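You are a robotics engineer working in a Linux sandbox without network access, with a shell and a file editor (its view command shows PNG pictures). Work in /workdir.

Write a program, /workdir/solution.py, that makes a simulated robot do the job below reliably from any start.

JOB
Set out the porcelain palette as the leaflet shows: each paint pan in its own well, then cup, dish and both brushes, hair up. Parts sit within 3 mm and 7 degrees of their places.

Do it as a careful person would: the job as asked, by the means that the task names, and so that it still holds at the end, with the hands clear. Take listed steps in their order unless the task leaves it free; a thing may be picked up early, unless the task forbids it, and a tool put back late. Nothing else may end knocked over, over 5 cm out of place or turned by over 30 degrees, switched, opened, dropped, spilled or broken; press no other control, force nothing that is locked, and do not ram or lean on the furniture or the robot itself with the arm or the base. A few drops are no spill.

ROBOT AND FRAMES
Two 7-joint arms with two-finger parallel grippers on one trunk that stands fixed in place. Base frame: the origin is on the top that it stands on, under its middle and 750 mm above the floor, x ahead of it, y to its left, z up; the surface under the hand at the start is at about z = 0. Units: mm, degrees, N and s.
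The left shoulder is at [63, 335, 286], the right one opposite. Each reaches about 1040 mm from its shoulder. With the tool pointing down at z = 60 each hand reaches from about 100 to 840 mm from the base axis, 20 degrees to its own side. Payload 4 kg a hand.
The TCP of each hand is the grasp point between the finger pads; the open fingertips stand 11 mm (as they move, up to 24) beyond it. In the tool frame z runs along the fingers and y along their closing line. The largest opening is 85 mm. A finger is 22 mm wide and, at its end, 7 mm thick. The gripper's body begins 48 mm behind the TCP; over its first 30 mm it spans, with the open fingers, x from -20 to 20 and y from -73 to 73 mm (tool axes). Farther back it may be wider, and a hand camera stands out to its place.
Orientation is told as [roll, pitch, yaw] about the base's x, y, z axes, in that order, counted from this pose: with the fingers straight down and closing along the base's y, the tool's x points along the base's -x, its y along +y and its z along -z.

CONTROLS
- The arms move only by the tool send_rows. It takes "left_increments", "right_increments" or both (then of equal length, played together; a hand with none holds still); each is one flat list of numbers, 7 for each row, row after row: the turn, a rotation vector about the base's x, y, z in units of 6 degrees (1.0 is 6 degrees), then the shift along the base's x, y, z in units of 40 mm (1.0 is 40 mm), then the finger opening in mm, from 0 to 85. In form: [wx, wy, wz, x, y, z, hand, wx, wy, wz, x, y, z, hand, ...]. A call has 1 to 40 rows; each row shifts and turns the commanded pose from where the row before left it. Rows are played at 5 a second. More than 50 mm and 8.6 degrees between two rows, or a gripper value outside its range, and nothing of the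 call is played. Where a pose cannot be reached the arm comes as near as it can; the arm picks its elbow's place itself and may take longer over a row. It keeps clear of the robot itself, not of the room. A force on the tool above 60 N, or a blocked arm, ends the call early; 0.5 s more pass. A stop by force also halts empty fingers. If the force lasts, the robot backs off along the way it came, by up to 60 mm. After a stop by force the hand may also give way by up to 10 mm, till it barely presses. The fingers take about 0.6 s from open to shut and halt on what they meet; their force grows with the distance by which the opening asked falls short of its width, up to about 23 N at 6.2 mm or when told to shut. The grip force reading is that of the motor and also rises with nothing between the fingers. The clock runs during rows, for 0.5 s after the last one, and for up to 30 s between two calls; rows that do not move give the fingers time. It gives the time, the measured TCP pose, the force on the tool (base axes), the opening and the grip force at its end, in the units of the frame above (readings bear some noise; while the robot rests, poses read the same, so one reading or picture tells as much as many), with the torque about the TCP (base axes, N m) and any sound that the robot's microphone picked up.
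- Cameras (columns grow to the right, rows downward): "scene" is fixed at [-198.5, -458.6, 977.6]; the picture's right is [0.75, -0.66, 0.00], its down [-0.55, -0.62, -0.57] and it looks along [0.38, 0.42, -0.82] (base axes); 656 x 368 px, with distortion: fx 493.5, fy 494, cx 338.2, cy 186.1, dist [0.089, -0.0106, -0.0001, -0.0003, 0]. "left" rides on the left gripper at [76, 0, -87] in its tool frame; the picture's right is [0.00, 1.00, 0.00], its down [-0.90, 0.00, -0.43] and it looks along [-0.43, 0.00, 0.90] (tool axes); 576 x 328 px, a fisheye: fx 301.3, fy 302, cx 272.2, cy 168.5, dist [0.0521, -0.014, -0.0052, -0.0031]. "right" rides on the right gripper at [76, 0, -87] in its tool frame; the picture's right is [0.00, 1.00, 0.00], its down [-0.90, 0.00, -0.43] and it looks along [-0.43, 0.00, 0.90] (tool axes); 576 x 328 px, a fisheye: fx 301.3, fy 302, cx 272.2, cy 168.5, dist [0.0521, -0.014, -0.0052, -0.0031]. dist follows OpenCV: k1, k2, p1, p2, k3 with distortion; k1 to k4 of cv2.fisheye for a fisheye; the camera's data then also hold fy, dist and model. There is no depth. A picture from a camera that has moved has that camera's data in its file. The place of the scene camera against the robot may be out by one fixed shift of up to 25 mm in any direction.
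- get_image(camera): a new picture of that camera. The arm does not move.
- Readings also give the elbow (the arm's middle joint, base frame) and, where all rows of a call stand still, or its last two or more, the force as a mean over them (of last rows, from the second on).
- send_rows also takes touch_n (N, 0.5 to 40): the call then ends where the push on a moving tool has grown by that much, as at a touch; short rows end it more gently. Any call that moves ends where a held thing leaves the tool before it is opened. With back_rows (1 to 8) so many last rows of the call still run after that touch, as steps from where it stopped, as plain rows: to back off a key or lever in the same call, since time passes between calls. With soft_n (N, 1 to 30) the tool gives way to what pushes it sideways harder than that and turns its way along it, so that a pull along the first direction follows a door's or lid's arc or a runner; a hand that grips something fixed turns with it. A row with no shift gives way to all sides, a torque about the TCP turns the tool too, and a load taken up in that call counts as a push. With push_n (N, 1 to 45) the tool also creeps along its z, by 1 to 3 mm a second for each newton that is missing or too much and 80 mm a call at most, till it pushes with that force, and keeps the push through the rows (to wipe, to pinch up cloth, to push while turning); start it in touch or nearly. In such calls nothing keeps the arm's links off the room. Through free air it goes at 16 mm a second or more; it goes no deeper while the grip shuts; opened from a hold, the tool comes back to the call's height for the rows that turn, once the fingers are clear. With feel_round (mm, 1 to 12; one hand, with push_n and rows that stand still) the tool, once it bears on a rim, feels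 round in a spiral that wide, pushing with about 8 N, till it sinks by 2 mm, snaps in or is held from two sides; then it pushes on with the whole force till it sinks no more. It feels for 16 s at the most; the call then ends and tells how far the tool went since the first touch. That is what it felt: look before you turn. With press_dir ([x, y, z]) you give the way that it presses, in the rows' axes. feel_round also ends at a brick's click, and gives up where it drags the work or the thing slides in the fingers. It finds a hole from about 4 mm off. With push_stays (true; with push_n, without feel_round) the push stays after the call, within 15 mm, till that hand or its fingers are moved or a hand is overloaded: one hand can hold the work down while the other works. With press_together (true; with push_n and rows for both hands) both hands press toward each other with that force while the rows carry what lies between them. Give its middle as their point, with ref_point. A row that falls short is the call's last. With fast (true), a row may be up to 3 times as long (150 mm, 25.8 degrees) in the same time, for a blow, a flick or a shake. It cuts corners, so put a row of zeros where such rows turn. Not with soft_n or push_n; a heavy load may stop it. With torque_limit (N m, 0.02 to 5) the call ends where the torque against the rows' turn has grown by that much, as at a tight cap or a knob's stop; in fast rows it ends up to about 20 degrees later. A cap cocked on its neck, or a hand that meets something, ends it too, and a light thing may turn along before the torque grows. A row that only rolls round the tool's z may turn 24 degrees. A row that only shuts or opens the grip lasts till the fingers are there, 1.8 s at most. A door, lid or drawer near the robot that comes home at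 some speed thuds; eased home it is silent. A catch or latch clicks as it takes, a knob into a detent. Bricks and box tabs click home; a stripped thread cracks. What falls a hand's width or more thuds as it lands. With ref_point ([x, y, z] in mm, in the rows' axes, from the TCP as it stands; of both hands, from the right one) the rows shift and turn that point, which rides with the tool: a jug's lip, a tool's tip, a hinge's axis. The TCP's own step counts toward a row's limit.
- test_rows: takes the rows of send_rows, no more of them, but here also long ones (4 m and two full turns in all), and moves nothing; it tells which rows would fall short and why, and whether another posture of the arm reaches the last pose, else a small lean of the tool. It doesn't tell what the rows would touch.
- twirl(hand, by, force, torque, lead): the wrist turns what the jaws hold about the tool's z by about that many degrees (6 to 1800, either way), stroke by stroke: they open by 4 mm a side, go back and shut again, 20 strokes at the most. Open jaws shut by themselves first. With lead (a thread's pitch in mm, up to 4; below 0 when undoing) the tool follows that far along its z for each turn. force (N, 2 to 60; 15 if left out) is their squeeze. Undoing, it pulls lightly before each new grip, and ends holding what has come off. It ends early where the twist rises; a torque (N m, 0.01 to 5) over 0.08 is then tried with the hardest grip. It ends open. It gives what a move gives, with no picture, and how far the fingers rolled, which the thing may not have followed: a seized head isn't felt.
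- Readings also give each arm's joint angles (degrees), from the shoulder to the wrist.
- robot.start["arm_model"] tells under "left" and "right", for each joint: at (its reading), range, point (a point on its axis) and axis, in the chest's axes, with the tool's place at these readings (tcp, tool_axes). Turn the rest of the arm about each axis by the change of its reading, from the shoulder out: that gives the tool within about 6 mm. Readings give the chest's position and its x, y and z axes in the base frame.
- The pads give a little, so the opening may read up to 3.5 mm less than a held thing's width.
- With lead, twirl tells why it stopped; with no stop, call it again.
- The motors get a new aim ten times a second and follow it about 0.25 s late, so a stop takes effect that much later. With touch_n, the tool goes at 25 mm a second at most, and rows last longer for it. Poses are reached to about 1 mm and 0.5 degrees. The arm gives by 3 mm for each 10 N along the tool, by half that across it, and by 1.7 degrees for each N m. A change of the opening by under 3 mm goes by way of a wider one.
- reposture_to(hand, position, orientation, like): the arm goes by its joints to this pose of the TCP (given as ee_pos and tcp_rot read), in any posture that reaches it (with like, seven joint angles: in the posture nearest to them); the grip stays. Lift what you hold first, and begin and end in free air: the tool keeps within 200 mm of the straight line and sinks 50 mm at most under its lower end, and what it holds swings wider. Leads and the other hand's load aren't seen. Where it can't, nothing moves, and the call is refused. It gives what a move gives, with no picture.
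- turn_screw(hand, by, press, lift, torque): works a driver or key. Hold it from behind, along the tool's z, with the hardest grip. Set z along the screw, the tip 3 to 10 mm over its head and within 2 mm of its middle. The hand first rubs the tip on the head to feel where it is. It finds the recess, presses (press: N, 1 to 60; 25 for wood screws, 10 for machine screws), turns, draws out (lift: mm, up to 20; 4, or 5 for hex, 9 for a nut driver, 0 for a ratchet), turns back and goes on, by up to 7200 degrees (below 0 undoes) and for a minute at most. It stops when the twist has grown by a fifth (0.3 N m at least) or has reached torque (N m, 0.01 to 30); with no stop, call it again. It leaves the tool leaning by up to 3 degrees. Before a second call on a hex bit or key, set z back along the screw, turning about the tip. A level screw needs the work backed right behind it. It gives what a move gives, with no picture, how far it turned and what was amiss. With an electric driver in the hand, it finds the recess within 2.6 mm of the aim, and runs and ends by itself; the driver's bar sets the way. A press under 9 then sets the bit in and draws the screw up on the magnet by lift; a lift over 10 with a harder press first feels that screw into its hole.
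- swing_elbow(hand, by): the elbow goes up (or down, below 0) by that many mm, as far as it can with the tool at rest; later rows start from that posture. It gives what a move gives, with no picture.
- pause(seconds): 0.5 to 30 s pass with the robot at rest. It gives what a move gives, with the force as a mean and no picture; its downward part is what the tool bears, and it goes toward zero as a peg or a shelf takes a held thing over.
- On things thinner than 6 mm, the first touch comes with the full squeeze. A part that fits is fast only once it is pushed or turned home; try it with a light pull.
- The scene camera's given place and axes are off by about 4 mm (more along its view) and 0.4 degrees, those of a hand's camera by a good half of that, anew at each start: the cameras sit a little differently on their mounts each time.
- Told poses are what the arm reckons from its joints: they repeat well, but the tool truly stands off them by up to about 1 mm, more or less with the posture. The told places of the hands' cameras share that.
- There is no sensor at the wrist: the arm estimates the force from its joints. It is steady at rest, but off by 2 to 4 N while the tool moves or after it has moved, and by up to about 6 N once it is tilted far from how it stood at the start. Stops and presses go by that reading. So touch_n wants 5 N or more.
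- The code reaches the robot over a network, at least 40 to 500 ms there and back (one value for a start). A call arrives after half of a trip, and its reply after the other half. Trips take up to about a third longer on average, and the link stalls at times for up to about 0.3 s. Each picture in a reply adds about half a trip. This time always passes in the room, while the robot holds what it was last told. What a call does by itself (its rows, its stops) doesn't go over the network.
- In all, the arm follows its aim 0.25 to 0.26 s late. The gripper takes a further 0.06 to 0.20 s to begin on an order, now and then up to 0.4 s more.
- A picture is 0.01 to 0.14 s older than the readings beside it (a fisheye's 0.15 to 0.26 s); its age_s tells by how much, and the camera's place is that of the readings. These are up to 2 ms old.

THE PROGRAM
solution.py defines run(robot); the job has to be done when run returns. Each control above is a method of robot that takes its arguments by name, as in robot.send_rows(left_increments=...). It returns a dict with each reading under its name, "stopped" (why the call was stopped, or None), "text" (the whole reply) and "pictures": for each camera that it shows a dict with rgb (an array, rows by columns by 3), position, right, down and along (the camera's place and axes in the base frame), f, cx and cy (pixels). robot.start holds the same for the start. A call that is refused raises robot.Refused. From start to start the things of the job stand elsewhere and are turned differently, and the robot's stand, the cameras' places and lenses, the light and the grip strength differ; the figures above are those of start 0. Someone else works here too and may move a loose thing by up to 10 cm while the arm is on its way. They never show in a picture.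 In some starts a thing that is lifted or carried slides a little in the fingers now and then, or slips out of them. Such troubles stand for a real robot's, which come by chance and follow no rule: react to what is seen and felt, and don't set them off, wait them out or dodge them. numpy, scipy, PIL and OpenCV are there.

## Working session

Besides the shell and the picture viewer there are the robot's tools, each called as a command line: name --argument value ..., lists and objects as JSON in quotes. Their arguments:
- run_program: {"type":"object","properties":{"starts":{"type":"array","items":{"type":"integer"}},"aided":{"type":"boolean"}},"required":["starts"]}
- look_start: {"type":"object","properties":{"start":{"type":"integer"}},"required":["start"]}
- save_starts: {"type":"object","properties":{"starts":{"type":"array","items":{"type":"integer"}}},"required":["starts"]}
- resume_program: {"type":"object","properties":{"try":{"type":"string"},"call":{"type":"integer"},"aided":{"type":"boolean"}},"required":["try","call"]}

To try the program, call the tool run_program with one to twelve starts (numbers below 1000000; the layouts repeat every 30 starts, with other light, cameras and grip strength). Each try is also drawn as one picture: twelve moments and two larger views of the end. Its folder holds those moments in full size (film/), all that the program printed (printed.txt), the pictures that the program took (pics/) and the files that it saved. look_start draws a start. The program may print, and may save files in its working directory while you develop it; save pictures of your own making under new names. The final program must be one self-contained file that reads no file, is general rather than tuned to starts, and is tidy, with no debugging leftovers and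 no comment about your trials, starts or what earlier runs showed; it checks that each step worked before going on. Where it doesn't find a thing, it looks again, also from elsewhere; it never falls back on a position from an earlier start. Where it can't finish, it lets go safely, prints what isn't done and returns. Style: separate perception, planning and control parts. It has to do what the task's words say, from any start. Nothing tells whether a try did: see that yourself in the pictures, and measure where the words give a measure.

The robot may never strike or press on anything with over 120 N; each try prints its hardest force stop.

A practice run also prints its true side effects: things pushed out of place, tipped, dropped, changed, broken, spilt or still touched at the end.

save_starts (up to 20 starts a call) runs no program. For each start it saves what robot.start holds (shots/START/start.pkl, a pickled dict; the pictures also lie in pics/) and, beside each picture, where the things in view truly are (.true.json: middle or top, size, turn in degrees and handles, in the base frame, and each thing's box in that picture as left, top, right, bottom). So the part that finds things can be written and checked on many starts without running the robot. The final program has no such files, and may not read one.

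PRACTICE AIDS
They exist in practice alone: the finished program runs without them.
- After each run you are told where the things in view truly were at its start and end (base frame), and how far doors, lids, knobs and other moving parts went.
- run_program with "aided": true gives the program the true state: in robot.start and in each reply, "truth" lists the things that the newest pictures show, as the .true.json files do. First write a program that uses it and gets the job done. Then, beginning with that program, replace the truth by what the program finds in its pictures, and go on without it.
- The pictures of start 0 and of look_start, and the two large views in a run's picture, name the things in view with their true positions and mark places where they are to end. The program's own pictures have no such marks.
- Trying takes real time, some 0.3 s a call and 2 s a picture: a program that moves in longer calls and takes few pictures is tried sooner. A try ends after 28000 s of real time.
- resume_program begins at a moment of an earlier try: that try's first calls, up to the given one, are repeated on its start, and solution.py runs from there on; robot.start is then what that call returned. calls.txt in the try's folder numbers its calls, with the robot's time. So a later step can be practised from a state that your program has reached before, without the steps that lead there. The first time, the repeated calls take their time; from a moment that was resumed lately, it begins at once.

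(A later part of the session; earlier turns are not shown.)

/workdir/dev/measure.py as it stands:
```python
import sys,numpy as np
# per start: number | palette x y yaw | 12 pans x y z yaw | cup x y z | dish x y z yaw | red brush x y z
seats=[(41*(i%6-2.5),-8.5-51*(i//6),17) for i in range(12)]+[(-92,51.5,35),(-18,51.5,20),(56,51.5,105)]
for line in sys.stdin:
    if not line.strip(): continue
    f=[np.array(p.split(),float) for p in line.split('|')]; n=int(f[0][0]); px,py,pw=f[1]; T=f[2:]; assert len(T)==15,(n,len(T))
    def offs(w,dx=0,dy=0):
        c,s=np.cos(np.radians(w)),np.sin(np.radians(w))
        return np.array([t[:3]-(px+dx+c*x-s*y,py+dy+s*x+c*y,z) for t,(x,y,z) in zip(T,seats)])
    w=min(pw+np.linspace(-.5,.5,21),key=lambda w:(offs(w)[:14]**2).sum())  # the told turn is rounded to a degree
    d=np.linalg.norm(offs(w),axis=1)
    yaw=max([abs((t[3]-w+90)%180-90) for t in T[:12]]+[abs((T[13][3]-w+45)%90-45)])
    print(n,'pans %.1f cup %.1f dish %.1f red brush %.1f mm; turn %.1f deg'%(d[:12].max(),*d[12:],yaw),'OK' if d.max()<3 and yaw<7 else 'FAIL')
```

```bash
cd /workdir && cmp solution.py dev/frozen_v4.py && echo same && cd dev && cat > m043.txt <<'EOF'
264|377 -92 7|277 -113 17 7|317 -108 17 -173|358 -103 17 -173|399 -98 17 7|440 -93 17 -173|481 -88 17 -173|283 -163 17 -173|324 -158 17 7|364 -154 17 7|405 -148 17 -173|446 -143 17 -173|486 -139 17 7|280 -52 35|354 -43 20 7|427 -34 105
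265|340 -6 -84|321 95 17 -84|324 54 17 96|329 13 17 96|333 -28 17 -83|338 -68 17 -83|343 -109 17 -83|270 89 17 97|274 49 17 -84|279 8 17 -84|283 -33 17 96|288 -74 17 -83|292 -114 17 -84|381 90 35|390 17 20 96|397 -57 105
266|332 -38 -94|331 65 17 -94|328 25 17 -95|325 -17 17 -94|322 -58 17 86|319 -98 17 -94|315 -139 17 -94|281 69 17 86|277 28 17 -94|274 -13 17 -94|271 -53 17 -95|268 -95 17 85|265 -135 17 -95|390 50 35|385 -24 20 -94|379 -97 105
267|239 22 -24|142 56 17 156|180 40 17 157|217 23 17 157|255 7 17 156|292 -10 17 157|330 -26 17 156|122 9 17 -24|159 -7 17 -23|196 -23 17 156|234 -40 17 155|271 -57 17 -24|309 -73 17 157|176 107 35|243 76 20 67|311 47 105
268|321 170 -87|307 272 17 -87|309 230 17 93|311 190 17 -87|314 149 17 93|316 108 17 93|318 67 17 93|257 269 17 93|258 228 17 -87|261 188 17 -87|262 146 17 -87|265 106 17 93|266 64 17 -87|368 264 35|372 191 20 -87|375 116 105
269|284 40 98|308 -60 17 -81|302 -20 17 -81|296 21 17 99|290 61 17 -82|284 102 17 99|277 143 17 -82|359 -53 17 -82|352 -12 17 99|347 28 17 98|340 69 17 -81|334 110 17 -82|328 150 17 99|246 -59 35|236 14 20 99|225 88 105
270|374 -24 75|356 -126 17 -105|367 -86 17 76|376 -47 17 75|387 -6 17 75|397 33 17 -104|407 73 17 -104|405 -139 17 75|416 -99 17 76|426 -59 17 76|437 -19 17 76|447 20 17 76|457 60 17 76|301 -101 35|319 -29 20 76|337 43 105
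271|387 159 88|392 57 17 -92|394 97 17 -92|395 138 17 -92|396 180 17 -92|397 220 17 -92|399 262 17 -92|444 55 17 89|445 96 17 -92|446 137 17 -92|447 178 17 -92|449 219 17 -92|449 260 17 88|333 69 35|335 143 20 -2|337 217 105
272|377 69 -89|367 171 17 91|368 130 17 91|368 89 17 91|369 48 17 90|369 7 17 -89|369 -34 17 -90|316 170 17 -89|317 129 17 91|317 88 17 91|318 47 17 90|318 6 17 -89|319 -34 17 -89|427 162 35|428 87 20 -179|429 13 105
EOF
python3 measure.py < m043.txt; mapfile -t A < <(awk -F'|' '{print $1" "$2}' m043.txt); python3 brushes.py 043 "${A[@]}"
```

```text
same
264 pans 1.2 cup 0.6 dish 1.1 red brush 0.7 mm; turn 0.0 deg OK
265 pans 1.0 cup 1.1 dish 0.9 red brush 0.9 mm; turn 0.8 deg OK
266 pans 1.1 cup 0.6 dish 0.3 red brush 0.8 mm; turn 0.6 deg OK
267 pans 1.3 cup 0.9 dish 0.5 red brush 0.5 mm; turn 1.2 deg OK
268 pans 1.0 cup 0.6 dish 0.6 red brush 0.8 mm; turn 0.1 deg OK
269 pans 1.2 cup 0.8 dish 0.6 red brush 0.3 mm; turn 0.5 deg OK
270 pans 1.5 cup 0.9 dish 0.8 red brush 1.2 mm; turn 0.6 deg OK
271 pans 1.0 cup 0.5 dish 0.6 red brush 0.6 mm; turn 0.6 deg OK
272 pans 1.1 cup 0.3 dish 0.8 red brush 0.8 mm; turn 0.9 deg OK
264 | red brush: 5 views, middle off 0.8 mm (last 0.8), z -0.1, lean 0.4 | black brush: 3 views, middle off 0.6 mm (last 0.6), z -0.6, lean 0.5
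265 | red brush: 6 views, middle off 1.1 mm (last 2.0), z +0.2, lean 0.6 | black brush: 5 views, middle off 1.2 mm (last 4.3), z +0.1, lean 0.8
266 | red brush: 6 views, middle off 1.9 mm (last 0.2), z +1.6, lean 1.0 | black brush: 4 views, middle off 2.1 mm (last 0.3), z +2.6, lean 1.0
267 | red brush: 9 views, middle off 0.5 mm (last 0.3), z +0.4, lean 0.5 | black brush: 5 views, middle off 1.3 mm (last 4.8), z +1.1, lean 0.6
268 | red brush: 2 views, middle off 0.6 mm (last 0.9), z +0.0, lean 0.3 | black brush: 2 views, middle off 1.2 mm (last 0.9), z -1.2, lean 0.7
269 | red brush: 4 views, middle off 0.6 mm (last 0.3), z -0.3, lean 0.3 | black brush: 2 views, middle off 0.4 mm (last 0.4), z +0.2, lean 0.3
270 | red brush: 4 views, middle off 0.9 mm (last 0.9), z -0.6, lean 0.5 | black brush: 2 views, middle off 1.0 mm (last 0.9), z -0.7, lean 0.6
271 | red brush: 7 views, middle off 1.0 mm (last 0.5), z +0.3, lean 0.6 | black brush: 2 views, middle off 0.7 mm (last 0.4), z -0.2, lean 0.3
272 | red brush: 5 views, middle off 1.1 mm (last 0.9), z -0.8, lean 0.7 | black brush: 5 views, middle off 1.3 mm (last 1.8), z -0.3, lean 0.8
```

View /workdir/dev/view/a.png

```text
The path /workdir/dev/view/a.png does not exist. Please provide a valid path.
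```

```bash
cd /workdir/dev && python3 brushes2.py 043 "265 340 -6 -84" "267 239 22 -24" "266 332 -38 -94" 2>&1 | tail -70
```

```text
265 351_left.png pal 0.8 356 tilt 0.2 brush 0.09 2 off [-3.9  1.1 -0.1] aside 4.1 ray [-0.23 -0.8  -0.55] dist 198
265 354_left.png pal 0.85 349 tilt 0.1 brush 0.2 9 off [ 1.2 -0.4  0.8] aside 1.2 ray [ 0.41  0.47 -0.78] dist 247
265 357_left.png pal 0.79 325 tilt 0.2 brush 0.15 7 off [ 0.9 -1.7 -0.1] aside -1.9 ray [-0.58 -0.35 -0.73] dist 263
265 375_right.png pal 0.82 267 tilt 0.2 brush 0.0 0 off [0. 0. 0.] aside 0.0 ray [ 0.1  -0.92 -0.37] dist 206
265 382_right.png pal 0.93 309 tilt 0.3 brush 0.33 2 off [-1.3 -0.1 -0.1] aside 1.3 ray [ 0.1  -0.9  -0.42] dist 212
265 387_right.png pal 0.76 306 tilt 0.2 brush 0.11 6 off [ 0.  -0.3 -0.1] aside -0.3 ray [-0.59 -0.35 -0.73] dist 265
265 390_right.png pal 0.94 392 tilt 0.4 brush 0.06 3 off [ 0.7  0.2 -0. ] aside -0.7 ray [ 0.26 -0.82 -0.52] dist 377
265 414_right.png pal 0.82 137 tilt 0.2 brush 0.08 4 off [ 7.1  3.8 -0.9] aside -8.0 ray [ 0.31 -0.73 -0.61] dist 200
265 417_right.png pal 0.83 151 tilt 0.1 brush 0.0 0 off [0. 0. 0.] aside 0.0 ray [-0.06  0.86 -0.51] dist 252
265 427_right.png pal 0.78 283 tilt 0.4 brush 0.41 22 off [-1.1 -3.5 -3.8] aside -2.7 ray [-0.27  0.49 -0.83] dist 188
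265 435_right.png pal 0.83 265 tilt 0.5 brush 1.0 56 off [ 0.7 -0.8  2.4] aside 0.2 ray [-0.34  0.58 -0.74] dist 169
265 443_right.png pal 0.77 311 tilt 0.3 brush 1.0 56 off [-1.  -0.7 -0.9] aside -0.1 ray [-0.58 -0.35 -0.73] dist 265
265 446_right.png pal 0.94 396 tilt 0.2 brush 1.0 56 off [ 0.4 -0.2  0.1] aside -0.3 ray [ 0.26 -0.82 -0.52] dist 377
265 450_right.png pal 0.88 241 tilt 0.2 brush 1.0 42 off [-1.7 -1.5 -0.1] aside -0.3 ray [ 0.44  0.46 -0.77] dist 129
265 453_right.png pal 0.92 173 tilt 0.0 brush 0.88 45 off [-3.8  2.   5.6] aside 0.4 ray [ 0.56 -0.35 -0.75] dist 134
265 456_right.png pal 0.92 219 tilt 0.1 brush 0.9 9 off [ 0.1 -0.4 -0.5] aside 0.3 ray [ 0.8  -0.26 -0.55] dist 185
267 447_left.png pal 0.95 376 tilt 0.1 brush 0.23 3 off [ 2.6 -2.8 -0.1] aside 3.8 ray [ 0.63  0.61 -0.48] dist 218
267 450_left.png pal 0.9 304 tilt 0.1 brush 0.17 4 off [ 0.3 -0.1  0. ] aside 0.3 ray [ 0.23  0.8  -0.55] dist 190
267 453_left.png pal 0.96 302 tilt 0.1 brush 0.06 2 off [-0.1  0.2 -0. ] aside -0.1 ray [ 0.03  0.65 -0.76] dist 139
267 456_left.png pal 0.96 312 tilt 0.2 brush 0.11 2 off [-0.1 -0.7  0. ] aside 0.7 ray [ 0.88 -0.11 -0.46] dist 268
267 459_left.png pal 0.97 143 tilt 0.4 brush 0.0 0 off [0. 0. 0.] aside 0.0 ray [ 0.76 -0.04 -0.65] dist 187
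267 462_left.png pal 0.99 274 tilt 0.2 brush 0.0 0 off [0. 0. 0.] aside 0.0 ray [ 0.58 -0.42 -0.7 ] dist 174
267 478_right.png pal 0.72 141 tilt 0.2 brush 0.41 22 off [ 1.1  1.8 -0.5] aside -2.1 ray [ 0.61 -0.33 -0.72] dist 220
267 485_right.png pal 0.85 191 tilt 0.3 brush 0.49 24 off [-2.5 -2.5 -1.7] aside 3.3 ray [ 0.7  -0.37 -0.61] dist 203
267 488_right.png pal 0.95 295 tilt 0.3 brush 0.0 0 off [0. 0. 0.] aside 0.0 ray [-0.04  0.91 -0.41] dist 321
267 499_right.png pal 0.83 303 tilt 0.5 brush 0.33 18 off [ 3.1  3.1 -0.1] aside 4.4 ray [-0.4   0.4  -0.82] dist 191
267 506_right.png pal 0.88 339 tilt 0.4 brush 0.93 52 off [ 0.5 -0.7  1.1] aside -0.1 ray [-0.48  0.48 -0.73] dist 170
267 515_right.png pal 0.79 239 tilt 1.5 brush 0.93 52 off [-2.4  1.1 -0.8] aside 2.3 ray [-0.4  -0.31 -0.86] dist 234
267 518_right.png pal 0.87 368 tilt 0.6 brush 1.0 41 off [1.2 0.5 1.9] aside -1.2 ray [ 0.63 -0.53 -0.57] dist 349
267 521_right.png pal 0.97 286 tilt 0.2 brush 1.0 1 off [-1.   2.7 -0.1] aside -2.9 ray [ 0.6   0.23 -0.77] dist 133
267 524_right.png pal 0.91 329 tilt 0.5 brush 0.74 40 off [ 0.3 -0.4 -1. ] aside -0.0 ray [ 0.25 -0.32 -0.91] dist 191
267 527_right.png pal 0.98 357 tilt 0.6 brush 0.89 8 off [-0.3 -1.3 -0. ] aside 1.3 ray [ 0.86 -0.27 -0.44] dist 238
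267 531_right.png pal 0.91 318 tilt 0.2 brush 0.83 30 off [-0.3 -1.4 -0.9] aside -0.2 ray [ 0.08  0.73 -0.67] dist 151
267 534_right.png pal 0.9 237 tilt 0.2 brush 0.0 0 off [0. 0. 0.] aside 0.0 ray [ 0.1   0.52 -0.85] dist 120
267 537_right.png pal 0.97 234 tilt 0.2 brush 0.96 48 off [-4.6 -1.5  4.6] aside 0.5 ray [ 0.74  0.16 -0.66] dist 158
266 413_left.png pal 0.8 310 tilt 0.2 brush 0.35 14 off [-2.2 -1.2 -1.4] aside 0.9 ray [ 0.31  0.05 -0.95] dist 208
266 420_left.png pal 0.87 242 tilt 0.3 brush 0.25 1 off [-0.1 -0.1  0. ] aside 0.2 ray [ 0.66 -0.53 -0.53] dist 202
266 423_left.png pal 0.91 202 tilt 0.4 brush 0.0 0 off [ 0.  0. -0.] aside 0.0 ray [ 0.38 -0.66 -0.65] dist 163
266 426_left.png pal 0.89 292 tilt 0.1 brush 0.18 3 off [-3.8 -0.6 -0.1] aside 3.9 ray [ 0.13 -0.87 -0.47] dist 224
266 429_left.png pal 0.88 304 tilt 0.3 brush 0.21 3 off [-0.2 -0.2 -0. ] aside 0.2 ray [ 0.74 -0.36 -0.57] dist 187
266 432_left.png pal 0.89 240 tilt 0.3 brush 0.0 0 off [0. 0. 0.] aside 0.0 ray [ 0.46 -0.47 -0.75] dist 140
266 435_left.png pal 0.91 297 tilt 0.1 brush 0.04 1 off [ 1.   0.2 -0. ] aside -1.1 ray [ 0.17 -0.82 -0.55] dist 190
266 439_left.png pal 0.81 249 tilt 0.1 brush 0.4 2 off [-0.  0. -0.] aside -0.0 ray [ 0.84 -0.   -0.54] dist 195
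266 442_left.png pal 0.94 259 tilt 0.2 brush 0.1 1 off [-0.3  0.9 -0. ] aside -1.0 ray [ 0.55  0.13 -0.82] dist 130
266 445_left.png pal 0.9 323 tilt 0.3 brush 0.0 0 off [0. 0. 0.] aside -0.0 ray [ 0.29 -0.39 -0.87] dist 121
266 468_right.png pal 0.8 127 tilt 0.3 brush 0.06 3 off [-0.1 -0.1  0. ] aside 0.1 ray [ 0.27 -0.71 -0.65] dist 196
266 482_right.png pal 0.76 214 tilt 1.2 brush 0.4 22 off [-4.3 -3.8 -0.1] aside -5.7 ray [-0.39  0.38 -0.84] dist 195
266 489_right.png pal 0.72 201 tilt 1.2 brush 1.0 58 off [3.7 2.  7.8] aside 4.1 ray [-0.47  0.47 -0.75] dist 174
266 496_right.png pal 0.7 195 tilt 1.3 brush 0.91 53 off [2.9 0.8 5. ] aside 2.7 ray [-0.47  0.46 -0.75] dist 175
266 504_right.png pal 0.74 295 tilt 0.2 brush 1.0 51 off [-0.9 -0.8 -0.7] aside -0.2 ray [-0.62 -0.38 -0.69] dist 281
266 507_right.png pal 0.9 405 tilt 0.1 brush 0.98 55 off [0.3 0.  0.2] aside -0.2 ray [ 0.22 -0.83 -0.51] dist 383
```

```bash
cd /workdir && grep -n "a.png" dev/brushes.py; ls -la view/a.png dev/view 2>&1 | head
```

```text
27:tiles+=[tiles[0]*0]*(-len(tiles)%3); cv2.imwrite('/workdir/view/a.png',np.vstack([np.hstack(tiles[i:i+3]) for i in range(0,len(tiles),3)]))
ls: cannot access 'dev/view': No such file or directory
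-rw-r--r-- 1 agent agent 2499059 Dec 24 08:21 view/a.png
```

View /workdir/view/a.png

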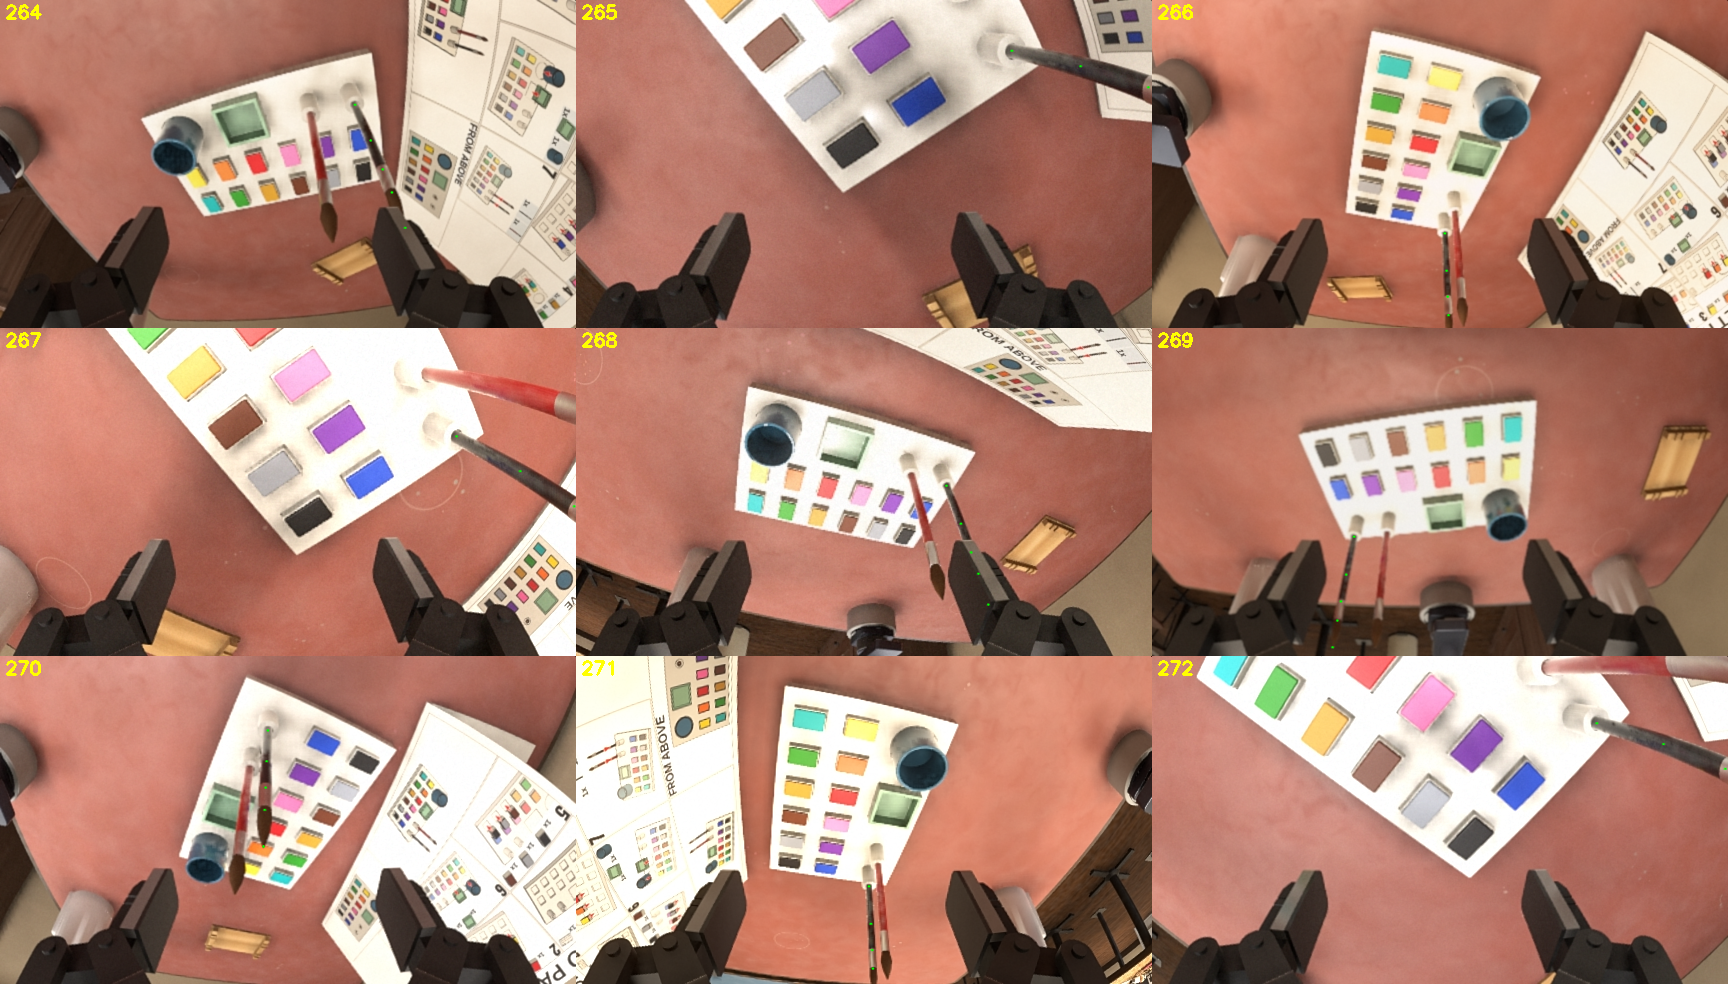

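run_program --starts '[273,274,275,276,277,278,279,280,281]'

```text
start 273: the program ran to its end; ended at 644 s after 391 calls; force stops 0; side effects: none; picture: runs/044_start273/film.png
truly, at the start (base frame, mm): porcelain palette middle [388.0, 62.0, 23.0], turned -91.0 degrees; yellow paint pan middle [264.0, -421.0, 8.0], turned -7.0 degrees; orange paint pan middle [223.0, 62.0, 8.0], turned 54.0 degrees; red paint pan middle [302.0, -147.0, 8.0], turned 118.0 degrees; pink paint pan middle [252.0, 164.0, 8.0], turned -9.0 degrees; purple paint pan middle [138.0, 327.0, 8.0], turned -95.0 degrees; blue paint pan middle [384.0, -198.0, 8.0], turned 154.0 degrees; teal paint pan middle [227.0, -22.0, 8.0], turned -50.0 degrees; green paint pan middle [456.0, -293.0, 8.0], turned 105.0 degrees; ochre paint pan middle [464.0, -125.0, 8.0], turned 108.0 degrees; brown paint pan middle [182.0, -113.0, 8.0], turned -173.0 degrees; grey paint pan middle [412.0, 320.0, 8.0], turned -68.0 degrees; black paint pan middle [546.0, 248.0, 8.0], turned 31.0 degrees; water cup middle [450.0, 384.0, 25.0], turned -71.0 degrees; mixing dish middle [187.0, 217.0, 10.0], turned -108.0 degrees; red mop brush middle [262.0, -311.0, 20.0], turned -95.0 degrees
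truly, at the end (base frame, mm): porcelain palette middle [388.0, 62.0, 23.0], turned -91.0 degrees; yellow paint pan middle [382.0, 164.0, 17.0], turned 88.0 degrees; orange paint pan middle [381.0, 123.0, 17.0], turned 89.0 degrees; red paint pan middle [379.0, 82.0, 17.0], turned 88.0 degrees; pink paint pan middle [378.0, 41.0, 17.0], turned -91.0 degrees; purple paint pan middle [377.0, 0.0, 17.0], turned -91.0 degrees; blue paint pan middle [376.0, -41.0, 17.0], turned 89.0 degrees; teal paint pan middle [331.0, 166.0, 17.0], turned -91.0 degrees; green paint pan middle [330.0, 125.0, 17.0], turned 88.0 degrees; ochre paint pan middle [328.0, 84.0, 17.0], turned 88.0 degrees; brown paint pan middle [328.0, 42.0, 17.0], turned -92.0 degrees; grey paint pan middle [326.0, 1.0, 17.0], turned -91.0 degrees; black paint pan middle [325.0, -39.0, 17.0], turned 89.0 degrees; water cup middle [441.0, 152.0, 35.0], turned -73.0 degrees; mixing dish middle [439.0, 78.0, 20.0], turned -91.0 degrees; red mop brush middle [438.0, 4.0, 105.0], turned -135.0 degrees
The palette is set out.

start 274: the program ran to its end; ended at 822 s after 467 calls; force stops 0; side effects: none; picture: runs/044_start274/film.png
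truly, at the start (base frame, mm): porcelain palette middle [309.0, -25.0, 23.0], turned 21.0 degrees; yellow paint pan middle [443.0, -380.0, 8.0], turned 69.0 degrees; orange paint pan middle [242.0, 139.0, 8.0], turned -153.0 degrees; red paint pan middle [350.0, -203.0, 8.0], turned 177.0 degrees; pink paint pan middle [375.0, 218.0, 8.0], turned -82.0 degrees; purple paint pan middle [447.0, 283.0, 8.0], turned -176.0 degrees; blue paint pan middle [274.0, -262.0, 8.0], turned 60.0 degrees; teal paint pan middle [350.0, 362.0, 8.0], turned 46.0 degrees; green paint pan middle [505.0, -359.0, 8.0], turned 129.0 degrees; ochre paint pan middle [191.0, -226.0, 8.0], turned -45.0 degrees; brown paint pan middle [433.0, -225.0, 8.0], turned -124.0 degrees; grey paint pan middle [411.0, 167.0, 8.0], turned 67.0 degrees; black paint pan middle [298.0, 291.0, 8.0], turned 24.0 degrees; water cup middle [558.0, 301.0, 25.0], turned 15.0 degrees; mixing dish middle [306.0, 206.0, 10.0], turned 64.0 degrees; red mop brush middle [308.0, -386.0, 20.0], turned -98.0 degrees
truly, at the end (base frame, mm): porcelain palette middle [309.0, -25.0, 23.0], turned 21.0 degrees; yellow paint pan middle [216.0, -70.0, 17.0], turned -159.0 degrees; orange paint pan middle [254.0, -55.0, 17.0], turned -159.0 degrees; red paint pan middle [292.0, -40.0, 17.0], turned -159.0 degrees; pink paint pan middle [331.0, -26.0, 17.0], turned -160.0 degrees; purple paint pan middle [369.0, -11.0, 17.0], turned -160.0 degrees; blue paint pan middle [407.0, 3.0, 17.0], turned 21.0 degrees; teal paint pan middle [234.0, -117.0, 17.0], turned 21.0 degrees; green paint pan middle [272.0, -102.0, 17.0], turned -159.0 degrees; ochre paint pan middle [310.0, -88.0, 17.0], turned 21.0 degrees; brown paint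 pan middle [348.0, -73.0, 17.0], turned -159.0 degrees; grey paint pan middle [387.0, -59.0, 17.0], turned 21.0 degrees; black paint pan middle [425.0, -44.0, 17.0], turned 21.0 degrees; water cup middle [204.0, -10.0, 35.0], turned 20.0 degrees; mixing dish middle [273.0, 16.0, 20.0], turned 21.0 degrees; red mop brush middle [343.0, 44.0, 105.0], turned -120.0 degrees
green pan: it slipped from the fingers
black pan: the fingers closed to 0.0 mm
The palette is set out.

start 275: the program ran to its end; ended at 932 s after 503 calls; force stops 0; side effects: none; picture: runs/044_start275/film.png
truly, at the start (base frame, mm): porcelain palette middle [370.0, -140.0, 23.0], turned -90.0 degrees; yellow paint pan middle [422.0, -337.0, 8.0], turned 107.0 degrees; orange paint pan middle [434.0, 206.0, 8.0], turned 144.0 degrees; red paint pan middle [541.0, -417.0, 8.0], turned -44.0 degrees; pink paint pan middle [146.0, -98.0, 8.0], turned -129.0 degrees; purple paint pan middle [493.0, 170.0, 8.0], turned -120.0 degrees; blue paint pan middle [490.0, -129.0, 8.0], turned -47.0 degrees; teal paint pan middle [370.0, 207.0, 8.0], turned 44.0 degrees; green paint pan middle [496.0, -247.0, 8.0], turned -172.0 degrees; ochre paint pan middle [172.0, -426.0, 8.0], turned 60.0 degrees; brown paint pan middle [219.0, -263.0, 8.0], turned -144.0 degrees; grey paint pan middle [447.0, 120.0, 8.0], turned 60.0 degrees; black paint pan middle [224.0, 281.0, 8.0], turned 55.0 degrees; water cup middle [136.0, 165.0, 25.0], turned 163.0 degrees; mixing dish middle [226.0, 40.0, 10.0], turned -45.0 degrees; red mop brush middle [331.0, -525.0, 20.0], turned -94.0 degrees
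truly, at the end (base frame, mm): porcelain palette middle [370.0, -140.0, 23.0], turned -90.0 degrees; yellow paint pan middle [361.0, -38.0, 17.0], turned 90.0 degrees; orange paint pan middle [361.0, -79.0, 17.0], turned 90.0 degrees; red paint pan middle [361.0, -119.0, 17.0], turned 90.0 degrees; pink paint pan middle [361.0, -160.0, 17.0], turned -90.0 degrees; purple paint pan middle [361.0, -202.0, 17.0], turned -90.0 degrees; blue paint pan middle [361.0, -242.0, 17.0], turned -90.0 degrees; teal paint pan middle [310.0, -37.0, 17.0], turned 90.0 degrees; green paint pan middle [310.0, -78.0, 17.0], turned -90.0 degrees; ochre paint pan middle [310.0, -119.0, 17.0], turned 90.0 degrees; brown paint pan middle [310.0, -161.0, 17.0], turned -90.0 degrees; grey paint pan middle [310.0, -201.0, 17.0], turned 90.0 degrees; black paint pan middle [310.0, -243.0, 17.0], turned 90.0 degrees; water cup middle [422.0, -47.0, 35.0], turned 163.0 degrees; mixing dish middle [421.0, -122.0, 20.0], turned -90.0 degrees; red mop brush middle [421.0, -195.0, 105.0], turned -165.0 degrees
The palette is set out.

start 276: the program ran to its end; ended at 866 s after 505 calls; force stops 0; side effects: none; picture: runs/044_start276/film.png
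truly, at the start (base frame, mm): porcelain palette middle [292.0, 150.0, 23.0], turned -79.0 degrees; yellow paint pan middle [119.0, 26.0, 8.0], turned 112.0 degrees; orange paint pan middle [441.0, 261.0, 8.0], turned 156.0 degrees; red paint pan middle [391.0, -118.0, 8.0], turned -60.0 degrees; pink paint pan middle [446.0, 109.0, 8.0], turned -39.0 degrees; purple paint pan middle [76.0, 418.0, 8.0], turned -13.0 degrees; blue paint pan middle [307.0, -352.0, 8.0], turned -81.0 degrees; teal paint pan middle [438.0, 511.0, 8.0], turned -37.0 degrees; green paint pan middle [432.0, -41.0, 8.0], turned 36.0 degrees; ochre paint pan middle [407.0, -202.0, 8.0], turned 154.0 degrees; brown paint pan middle [216.0, -98.0, 8.0], turned 48.0 degrees; grey paint pan middle [260.0, 386.0, 8.0], turned -78.0 degrees; black paint pan middle [265.0, 453.0, 8.0], turned -52.0 degrees; water cup middle [344.0, 380.0, 25.0], turned 33.0 degrees; mixing dish middle [317.0, 553.0, 10.0], turned 179.0 degrees; red mop brush middle [280.0, -221.0, 20.0], turned -63.0 degrees
truly, at the end (base frame, mm): porcelain palette middle [292.0, 150.0, 23.0], turned -79.0 degrees; yellow paint pan middle [265.0, 249.0, 17.0], turned 101.0 degrees; orange paint pan middle [272.0, 209.0, 17.0], turned 101.0 degrees; red paint pan middle [280.0, 168.0, 17.0], turned -80.0 degrees; pink paint pan middle [288.0, 128.0, 17.0], turned -80.0 degrees; purple paint pan middle [295.0, 88.0, 17.0], turned 100.0 degrees; blue paint pan middle [303.0, 47.0, 17.0], turned -79.0 degrees; teal paint pan middle [214.0, 240.0, 17.0], turned -79.0 degrees; green paint pan middle [222.0, 199.0, 17.0], turned 101.0 degrees; ochre paint pan middle [229.0, 159.0, 17.0], turned 101.0 degrees; brown paint pan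 middle [237.0, 119.0, 17.0], turned 101.0 degrees; grey paint pan middle [246.0, 78.0, 17.0], turned -79.0 degrees; black paint pan middle [253.0, 38.0, 17.0], turned -79.0 degrees; water cup middle [325.0, 250.0, 35.0], turned 28.0 degrees; mixing dish middle [339.0, 177.0, 20.0], turned 101.0 degrees; red mop brush middle [353.0, 105.0, 105.0], turned -104.0 degrees
teal pan: it doesn't go into its seat
The palette is set out.

start 277: the program ran to its end; ended at 775 s after 439 calls; force stops 0; side effects: none; picture: runs/044_start277/film.png
truly, at the start (base frame, mm): porcelain palette middle [381.0, 100.0, 23.0], turned -10.0 degrees; yellow paint pan middle [498.0, -49.0, 8.0], turned 171.0 degrees; orange paint pan middle [199.0, 477.0, 8.0], turned -158.0 degrees; red paint pan middle [240.0, -134.0, 8.0], turned -3.0 degrees; pink paint pan middle [201.0, -28.0, 8.0], turned -139.0 degrees; purple paint pan middle [408.0, 509.0, 8.0], turned -41.0 degrees; blue paint pan middle [419.0, -203.0, 8.0], turned 95.0 degrees; teal paint pan middle [401.0, 271.0, 8.0], turned -98.0 degrees; green paint pan middle [389.0, -70.0, 8.0], turned 43.0 degrees; ochre paint pan middle [319.0, -53.0, 8.0], turned -133.0 degrees; brown paint pan middle [446.0, -149.0, 8.0], turned -2.0 degrees; grey paint pan middle [557.0, 426.0, 8.0], turned 27.0 degrees; black paint pan middle [353.0, 301.0, 8.0], turned 21.0 degrees; water cup middle [209.0, 356.0, 25.0], turned 2.0 degrees; mixing dish middle [544.0, 334.0, 10.0], turned -173.0 degrees; red mop brush middle [298.0, -264.0, 20.0], turned -86.0 degrees
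truly, at the end (base frame, mm): porcelain palette middle [381.0, 100.0, 23.0], turned -10.0 degrees; yellow paint pan middle [279.0, 109.0, 17.0], turned 170.0 degrees; orange paint pan middle [319.0, 102.0, 17.0], turned 171.0 degrees; red paint pan middle [360.0, 95.0, 17.0], turned -9.0 degrees; pink paint pan middle [400.0, 88.0, 17.0], turned 170.0 degrees; purple paint pan middle [440.0, 81.0, 17.0], turned -10.0 degrees; blue paint pan middle [481.0, 74.0, 17.0], turned 170.0 degrees; teal paint pan middle [271.0, 58.0, 17.0], turned 170.0 degrees; green paint pan middle [311.0, 52.0, 17.0], turned -10.0 degrees; ochre paint pan middle [352.0, 45.0, 17.0], turned 170.0 degrees; brown paint pan middle [392.0, 37.0, 17.0], turned -10.0 degrees; grey paint pan middle [432.0, 31.0, 17.0], turned -9.0 degrees; black paint pan middle [472.0, 24.0, 17.0], turned -9.0 degrees; water cup middle [299.0, 165.0, 35.0], turned 8.0 degrees; mixing dish middle [372.0, 153.0, 20.0], turned -100.0 degrees; red mop brush middle [445.0, 142.0, 105.0], turned -105.0 degrees
blue pan: the fingers closed to 0.0 mm
The palette is set out.

start 278: the program ran to its end; ended at 715 s after 469 calls; force stops 0; side effects: none; picture: runs/044_start278/film.png
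truly, at the start (base frame, mm): porcelain palette middle [350.0, 2.0, 23.0], turned -80.0 degrees; yellow paint pan middle [125.0, -47.0, 8.0], turned -175.0 degrees; orange paint pan middle [251.0, 249.0, 8.0], turned 55.0 degrees; red paint pan middle [266.0, -199.0, 8.0], turned 0.0 degrees; pink paint pan middle [446.0, 206.0, 8.0], turned -160.0 degrees; purple paint pan middle [262.0, 303.0, 8.0], turned 39.0 degrees; blue paint pan middle [182.0, -125.0, 8.0], turned 65.0 degrees; teal paint pan middle [202.0, 59.0, 8.0], turned -8.0 degrees; green paint pan middle [177.0, -47.0, 8.0], turned 55.0 degrees; ochre paint pan middle [104.0, 29.0, 8.0], turned -69.0 degrees; brown paint pan middle [315.0, -200.0, 8.0], turned -170.0 degrees; grey paint pan middle [166.0, 136.0, 8.0], turned 8.0 degrees; black paint pan middle [111.0, 239.0, 8.0], turned 158.0 degrees; water cup middle [511.0, 347.0, 25.0], turned 58.0 degrees; mixing dish middle [262.0, 422.0, 10.0], turned 109.0 degrees; red mop brush middle [277.0, -353.0, 20.0], turned -84.0 degrees
truly, at the end (base frame, mm): porcelain palette middle [350.0, 2.0, 23.0], turned -80.0 degrees; yellow paint pan middle [324.0, 101.0, 17.0], turned -80.0 degrees; orange paint pan middle [330.0, 61.0, 17.0], turned 100.0 degrees; red paint pan middle [337.0, 20.0, 17.0], turned 100.0 degrees; pink paint pan middle [345.0, -20.0, 17.0], turned -80.0 degrees; purple paint pan middle [352.0, -60.0, 17.0], turned -80.0 degrees; blue paint pan middle [360.0, -101.0, 17.0], turned 100.0 degrees; teal paint pan middle [273.0, 93.0, 17.0], turned -80.0 degrees; green paint pan middle [280.0, 52.0, 17.0], turned 101.0 degrees; ochre paint pan middle [288.0, 11.0, 17.0], turned -80.0 degrees; brown paint pan middle [295.0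, -29.0, 17.0], turned -80.0 degrees; grey paint pan middle [302.0, -69.0, 17.0], turned -80.0 degrees; black paint pan middle [309.0, -109.0, 17.0], turned 100.0 degrees; water cup middle [384.0, 101.0, 35.0], turned 54.0 degrees; mixing dish middle [398.0, 28.0, 20.0], turned 10.0 degrees; red mop brush middle [410.0, -44.0, 105.0], turned -150.0 degrees
The palette is set out.

start 279: the program ran to its end; ended at 665 s after 430 calls; force stops 0; side effects: none; picture: runs/044_start279/film.png
truly, at the start (base frame, mm): porcelain palette middle [331.0, 35.0, 23.0], turned -90.0 degrees; yellow paint pan middle [199.0, -358.0, 8.0], turned -9.0 degrees; orange paint pan middle [322.0, 451.0, 8.0], turned 55.0 degrees; red paint pan middle [348.0, -161.0, 8.0], turned 146.0 degrees; pink paint pan middle [247.0, 252.0, 8.0], turned 126.0 degrees; purple paint pan middle [185.0, 458.0, 8.0], turned 68.0 degrees; blue paint pan middle [109.0, -2.0, 8.0], turned 84.0 degrees; teal paint pan middle [266.0, 310.0, 8.0], turned 145.0 degrees; green paint pan middle [223.0, -126.0, 8.0], turned 81.0 degrees; ochre paint pan middle [140.0, -56.0, 8.0], turned -132.0 degrees; brown paint pan middle [364.0, -222.0, 8.0], turned -55.0 degrees; grey paint pan middle [431.0, 273.0, 8.0], turned -162.0 degrees; black paint pan middle [453.0, 126.0, 8.0], turned 88.0 degrees; water cup middle [365.0, 306.0, 25.0], turned 32.0 degrees; mixing dish middle [180.0, 71.0, 10.0], turned -68.0 degrees; red mop brush middle [348.0, -357.0, 20.0], turned -102.0 degrees
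truly, at the end (base frame, mm): porcelain palette middle [331.0, 35.0, 23.0], turned -90.0 degrees; yellow paint pan middle [323.0, 137.0, 17.0], turned 90.0 degrees; orange paint pan middle [323.0, 96.0, 17.0], turned 90.0 degrees; red paint pan middle [323.0, 55.0, 17.0], turned 90.0 degrees; pink paint pan middle [323.0, 14.0, 17.0], turned 89.0 degrees; purple paint pan middle [322.0, -26.0, 17.0], turned -90.0 degrees; blue paint pan middle [322.0, -68.0, 17.0], turned 90.0 degrees; teal paint pan middle [271.0, 137.0, 17.0], turned 90.0 degrees; green paint pan middle [271.0, 96.0, 17.0], turned 90.0 degrees; ochre paint pan middle [272.0, 55.0, 17.0], turned -90.0 degrees; brown paint pan middle [271.0, 14.0, 17.0], turned -91.0 degrees; grey paint pan middle [271.0, -26.0, 17.0], turned -90.0 degrees; black paint pan middle [271.0, -67.0, 17.0], turned 90.0 degrees; water cup middle [382.0, 126.0, 35.0], turned 32.0 degrees; mixing dish middle [383.0, 53.0, 20.0], turned -90.0 degrees; red mop brush middle [383.0, -21.0, 105.0], turned -150.0 degrees
pink pan: the fingers closed to 0.0 mm
The palette is set out.

start 280: the program ran to its end; ended at 714 s after 468 calls; force stops 0; side effects: none; picture: runs/044_start280/film.png
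truly, at the start (base frame, mm): porcelain palette middle [381.0, 136.0, 23.0], turned -175.0 degrees; yellow paint pan middle [381.0, -72.0, 8.0], turned 73.0 degrees; orange paint pan middle [171.0, 270.0, 8.0], turned 138.0 degrees; red paint pan middle [445.0, 5.0, 8.0], turned 108.0 degrees; pink paint pan middle [202.0, 170.0, 8.0], turned 118.0 degrees; purple paint pan middle [192.0, 218.0, 8.0], turned 82.0 degrees; blue paint pan middle [483.0, -134.0, 8.0], turned -125.0 degrees; teal paint pan middle [266.0, 467.0, 8.0], turned 111.0 degrees; green paint pan middle [273.0, -177.0, 8.0], turned 89.0 degrees; ochre paint pan middle [282.0, -114.0, 8.0], turned -71.0 degrees; brown paint pan middle [387.0, -17.0, 8.0], turned -26.0 degrees; grey paint pan middle [408.0, 349.0, 8.0], turned 55.0 degrees; black paint pan middle [390.0, 455.0, 8.0], turned 108.0 degrees; water cup middle [440.0, 524.0, 25.0], turned -56.0 degrees; mixing dish middle [476.0, 337.0, 10.0], turned 175.0 degrees; red mop brush middle [487.0, -294.0, 20.0], turned -70.0 degrees
truly, at the end (base frame, mm): porcelain palette middle [381.0, 136.0, 23.0], turned -175.0 degrees; yellow paint pan middle [482.0, 153.0, 17.0], turned 5.0 degrees; orange paint pan middle [442.0, 149.0, 17.0], turned -175.0 degrees; red paint pan middle [401.0, 146.0, 17.0], turned -175.0 degrees; pink paint pan middle [360.0, 142.0, 17.0], turned -175.0 degrees; purple paint pan middle [319.0, 139.0, 17.0], turned 5.0 degrees; blue paint pan middle [278.0, 135.0, 17.0], turned -175.0 degrees; teal paint pan middle [478.0, 203.0, 17.0], turned -175.0 degrees; green paint pan middle [438.0, 200.0, 17.0], turned 5.0 degrees; ochre paint pan middle [397.0, 197.0, 17.0], turned 5.0 degrees; brown paint pan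 middle [356.0, 193.0, 17.0], turned 5.0 degrees; grey paint pan middle [315.0, 190.0, 17.0], turned 5.0 degrees; black paint pan middle [274.0, 186.0, 17.0], turned 5.0 degrees; water cup middle [477.0, 92.0, 35.0], turned -51.0 degrees; mixing dish middle [403.0, 86.0, 20.0], turned -175.0 degrees; red mop brush middle [330.0, 79.0, 105.0], turned -105.0 degrees
teal pan: it slipped from the fingers
The palette is set out.

start 281: the program ran to its end; ended at 643 s after 419 calls; force stops 0; side effects: none; picture: runs/044_start281/film.png
truly, at the start (base frame, mm): porcelain palette middle [319.0, 38.0, 23.0], turned 174.0 degrees; yellow paint pan middle [327.0, -195.0, 8.0], turned 96.0 degrees; orange paint pan middle [375.0, 213.0, 8.0], turned -92.0 degrees; red paint pan middle [117.0, -137.0, 8.0], turned 125.0 degrees; pink paint pan middle [216.0, 308.0, 8.0], turned -88.0 degrees; purple paint pan middle [572.0, 349.0, 8.0], turned 144.0 degrees; blue paint pan middle [275.0, -150.0, 8.0], turned 24.0 degrees; teal paint pan middle [393.0, 286.0, 8.0], turned 77.0 degrees; green paint pan middle [203.0, -110.0, 8.0], turned -63.0 degrees; ochre paint pan middle [532.0, -170.0, 8.0], turned 7.0 degrees; brown paint pan middle [458.0, -194.0, 8.0], turned 158.0 degrees; grey paint pan middle [301.0, 359.0, 8.0], turned 6.0 degrees; black paint pan middle [480.0, 292.0, 8.0], turned -150.0 degrees; water cup middle [407.0, 498.0, 25.0], turned 82.0 degrees; mixing dish middle [157.0, 206.0, 10.0], turned 124.0 degrees; red mop brush middle [419.0, -334.0, 20.0], turned -99.0 degrees
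truly, at the end (base frame, mm): porcelain palette middle [319.0, 38.0, 23.0], turned 174.0 degrees; yellow paint pan middle [422.0, 36.0, 17.0], turned -6.0 degrees; orange paint pan middle [381.0, 41.0, 17.0], turned -6.0 degrees; red paint pan middle [340.0, 44.0, 17.0], turned 174.0 degrees; pink paint pan middle [299.0, 49.0, 17.0], turned -6.0 degrees; purple paint pan middle [258.0, 53.0, 17.0], turned -6.0 degrees; blue paint pan middle [217.0, 57.0, 17.0], turned -6.0 degrees; teal paint pan middle [427.0, 87.0, 17.0], turned -6.0 degrees; green paint pan middle [386.0, 91.0, 17.0], turned -6.0 degrees; ochre paint pan middle [345.0, 95.0, 17.0], turned -6.0 degrees; brown paint pan middle [304.0, 99.0, 17.0], turned 174.0 degrees; grey paint pan middle [263.0, 104.0, 17.0], turned -6.0 degrees; black paint pan middle [223.0, 107.0, 17.0], turned 175.0 degrees; water cup middle [404.0, -22.0, 35.0], turned 77.0 degrees; mixing dish middle [332.0, -15.0, 20.0], turned 84.0 degrees; red mop brush middle [257.0, -7.0, 105.0], turned -119.0 degrees
green pan: the fingers closed to 0.0 mm
The palette is set out.
```

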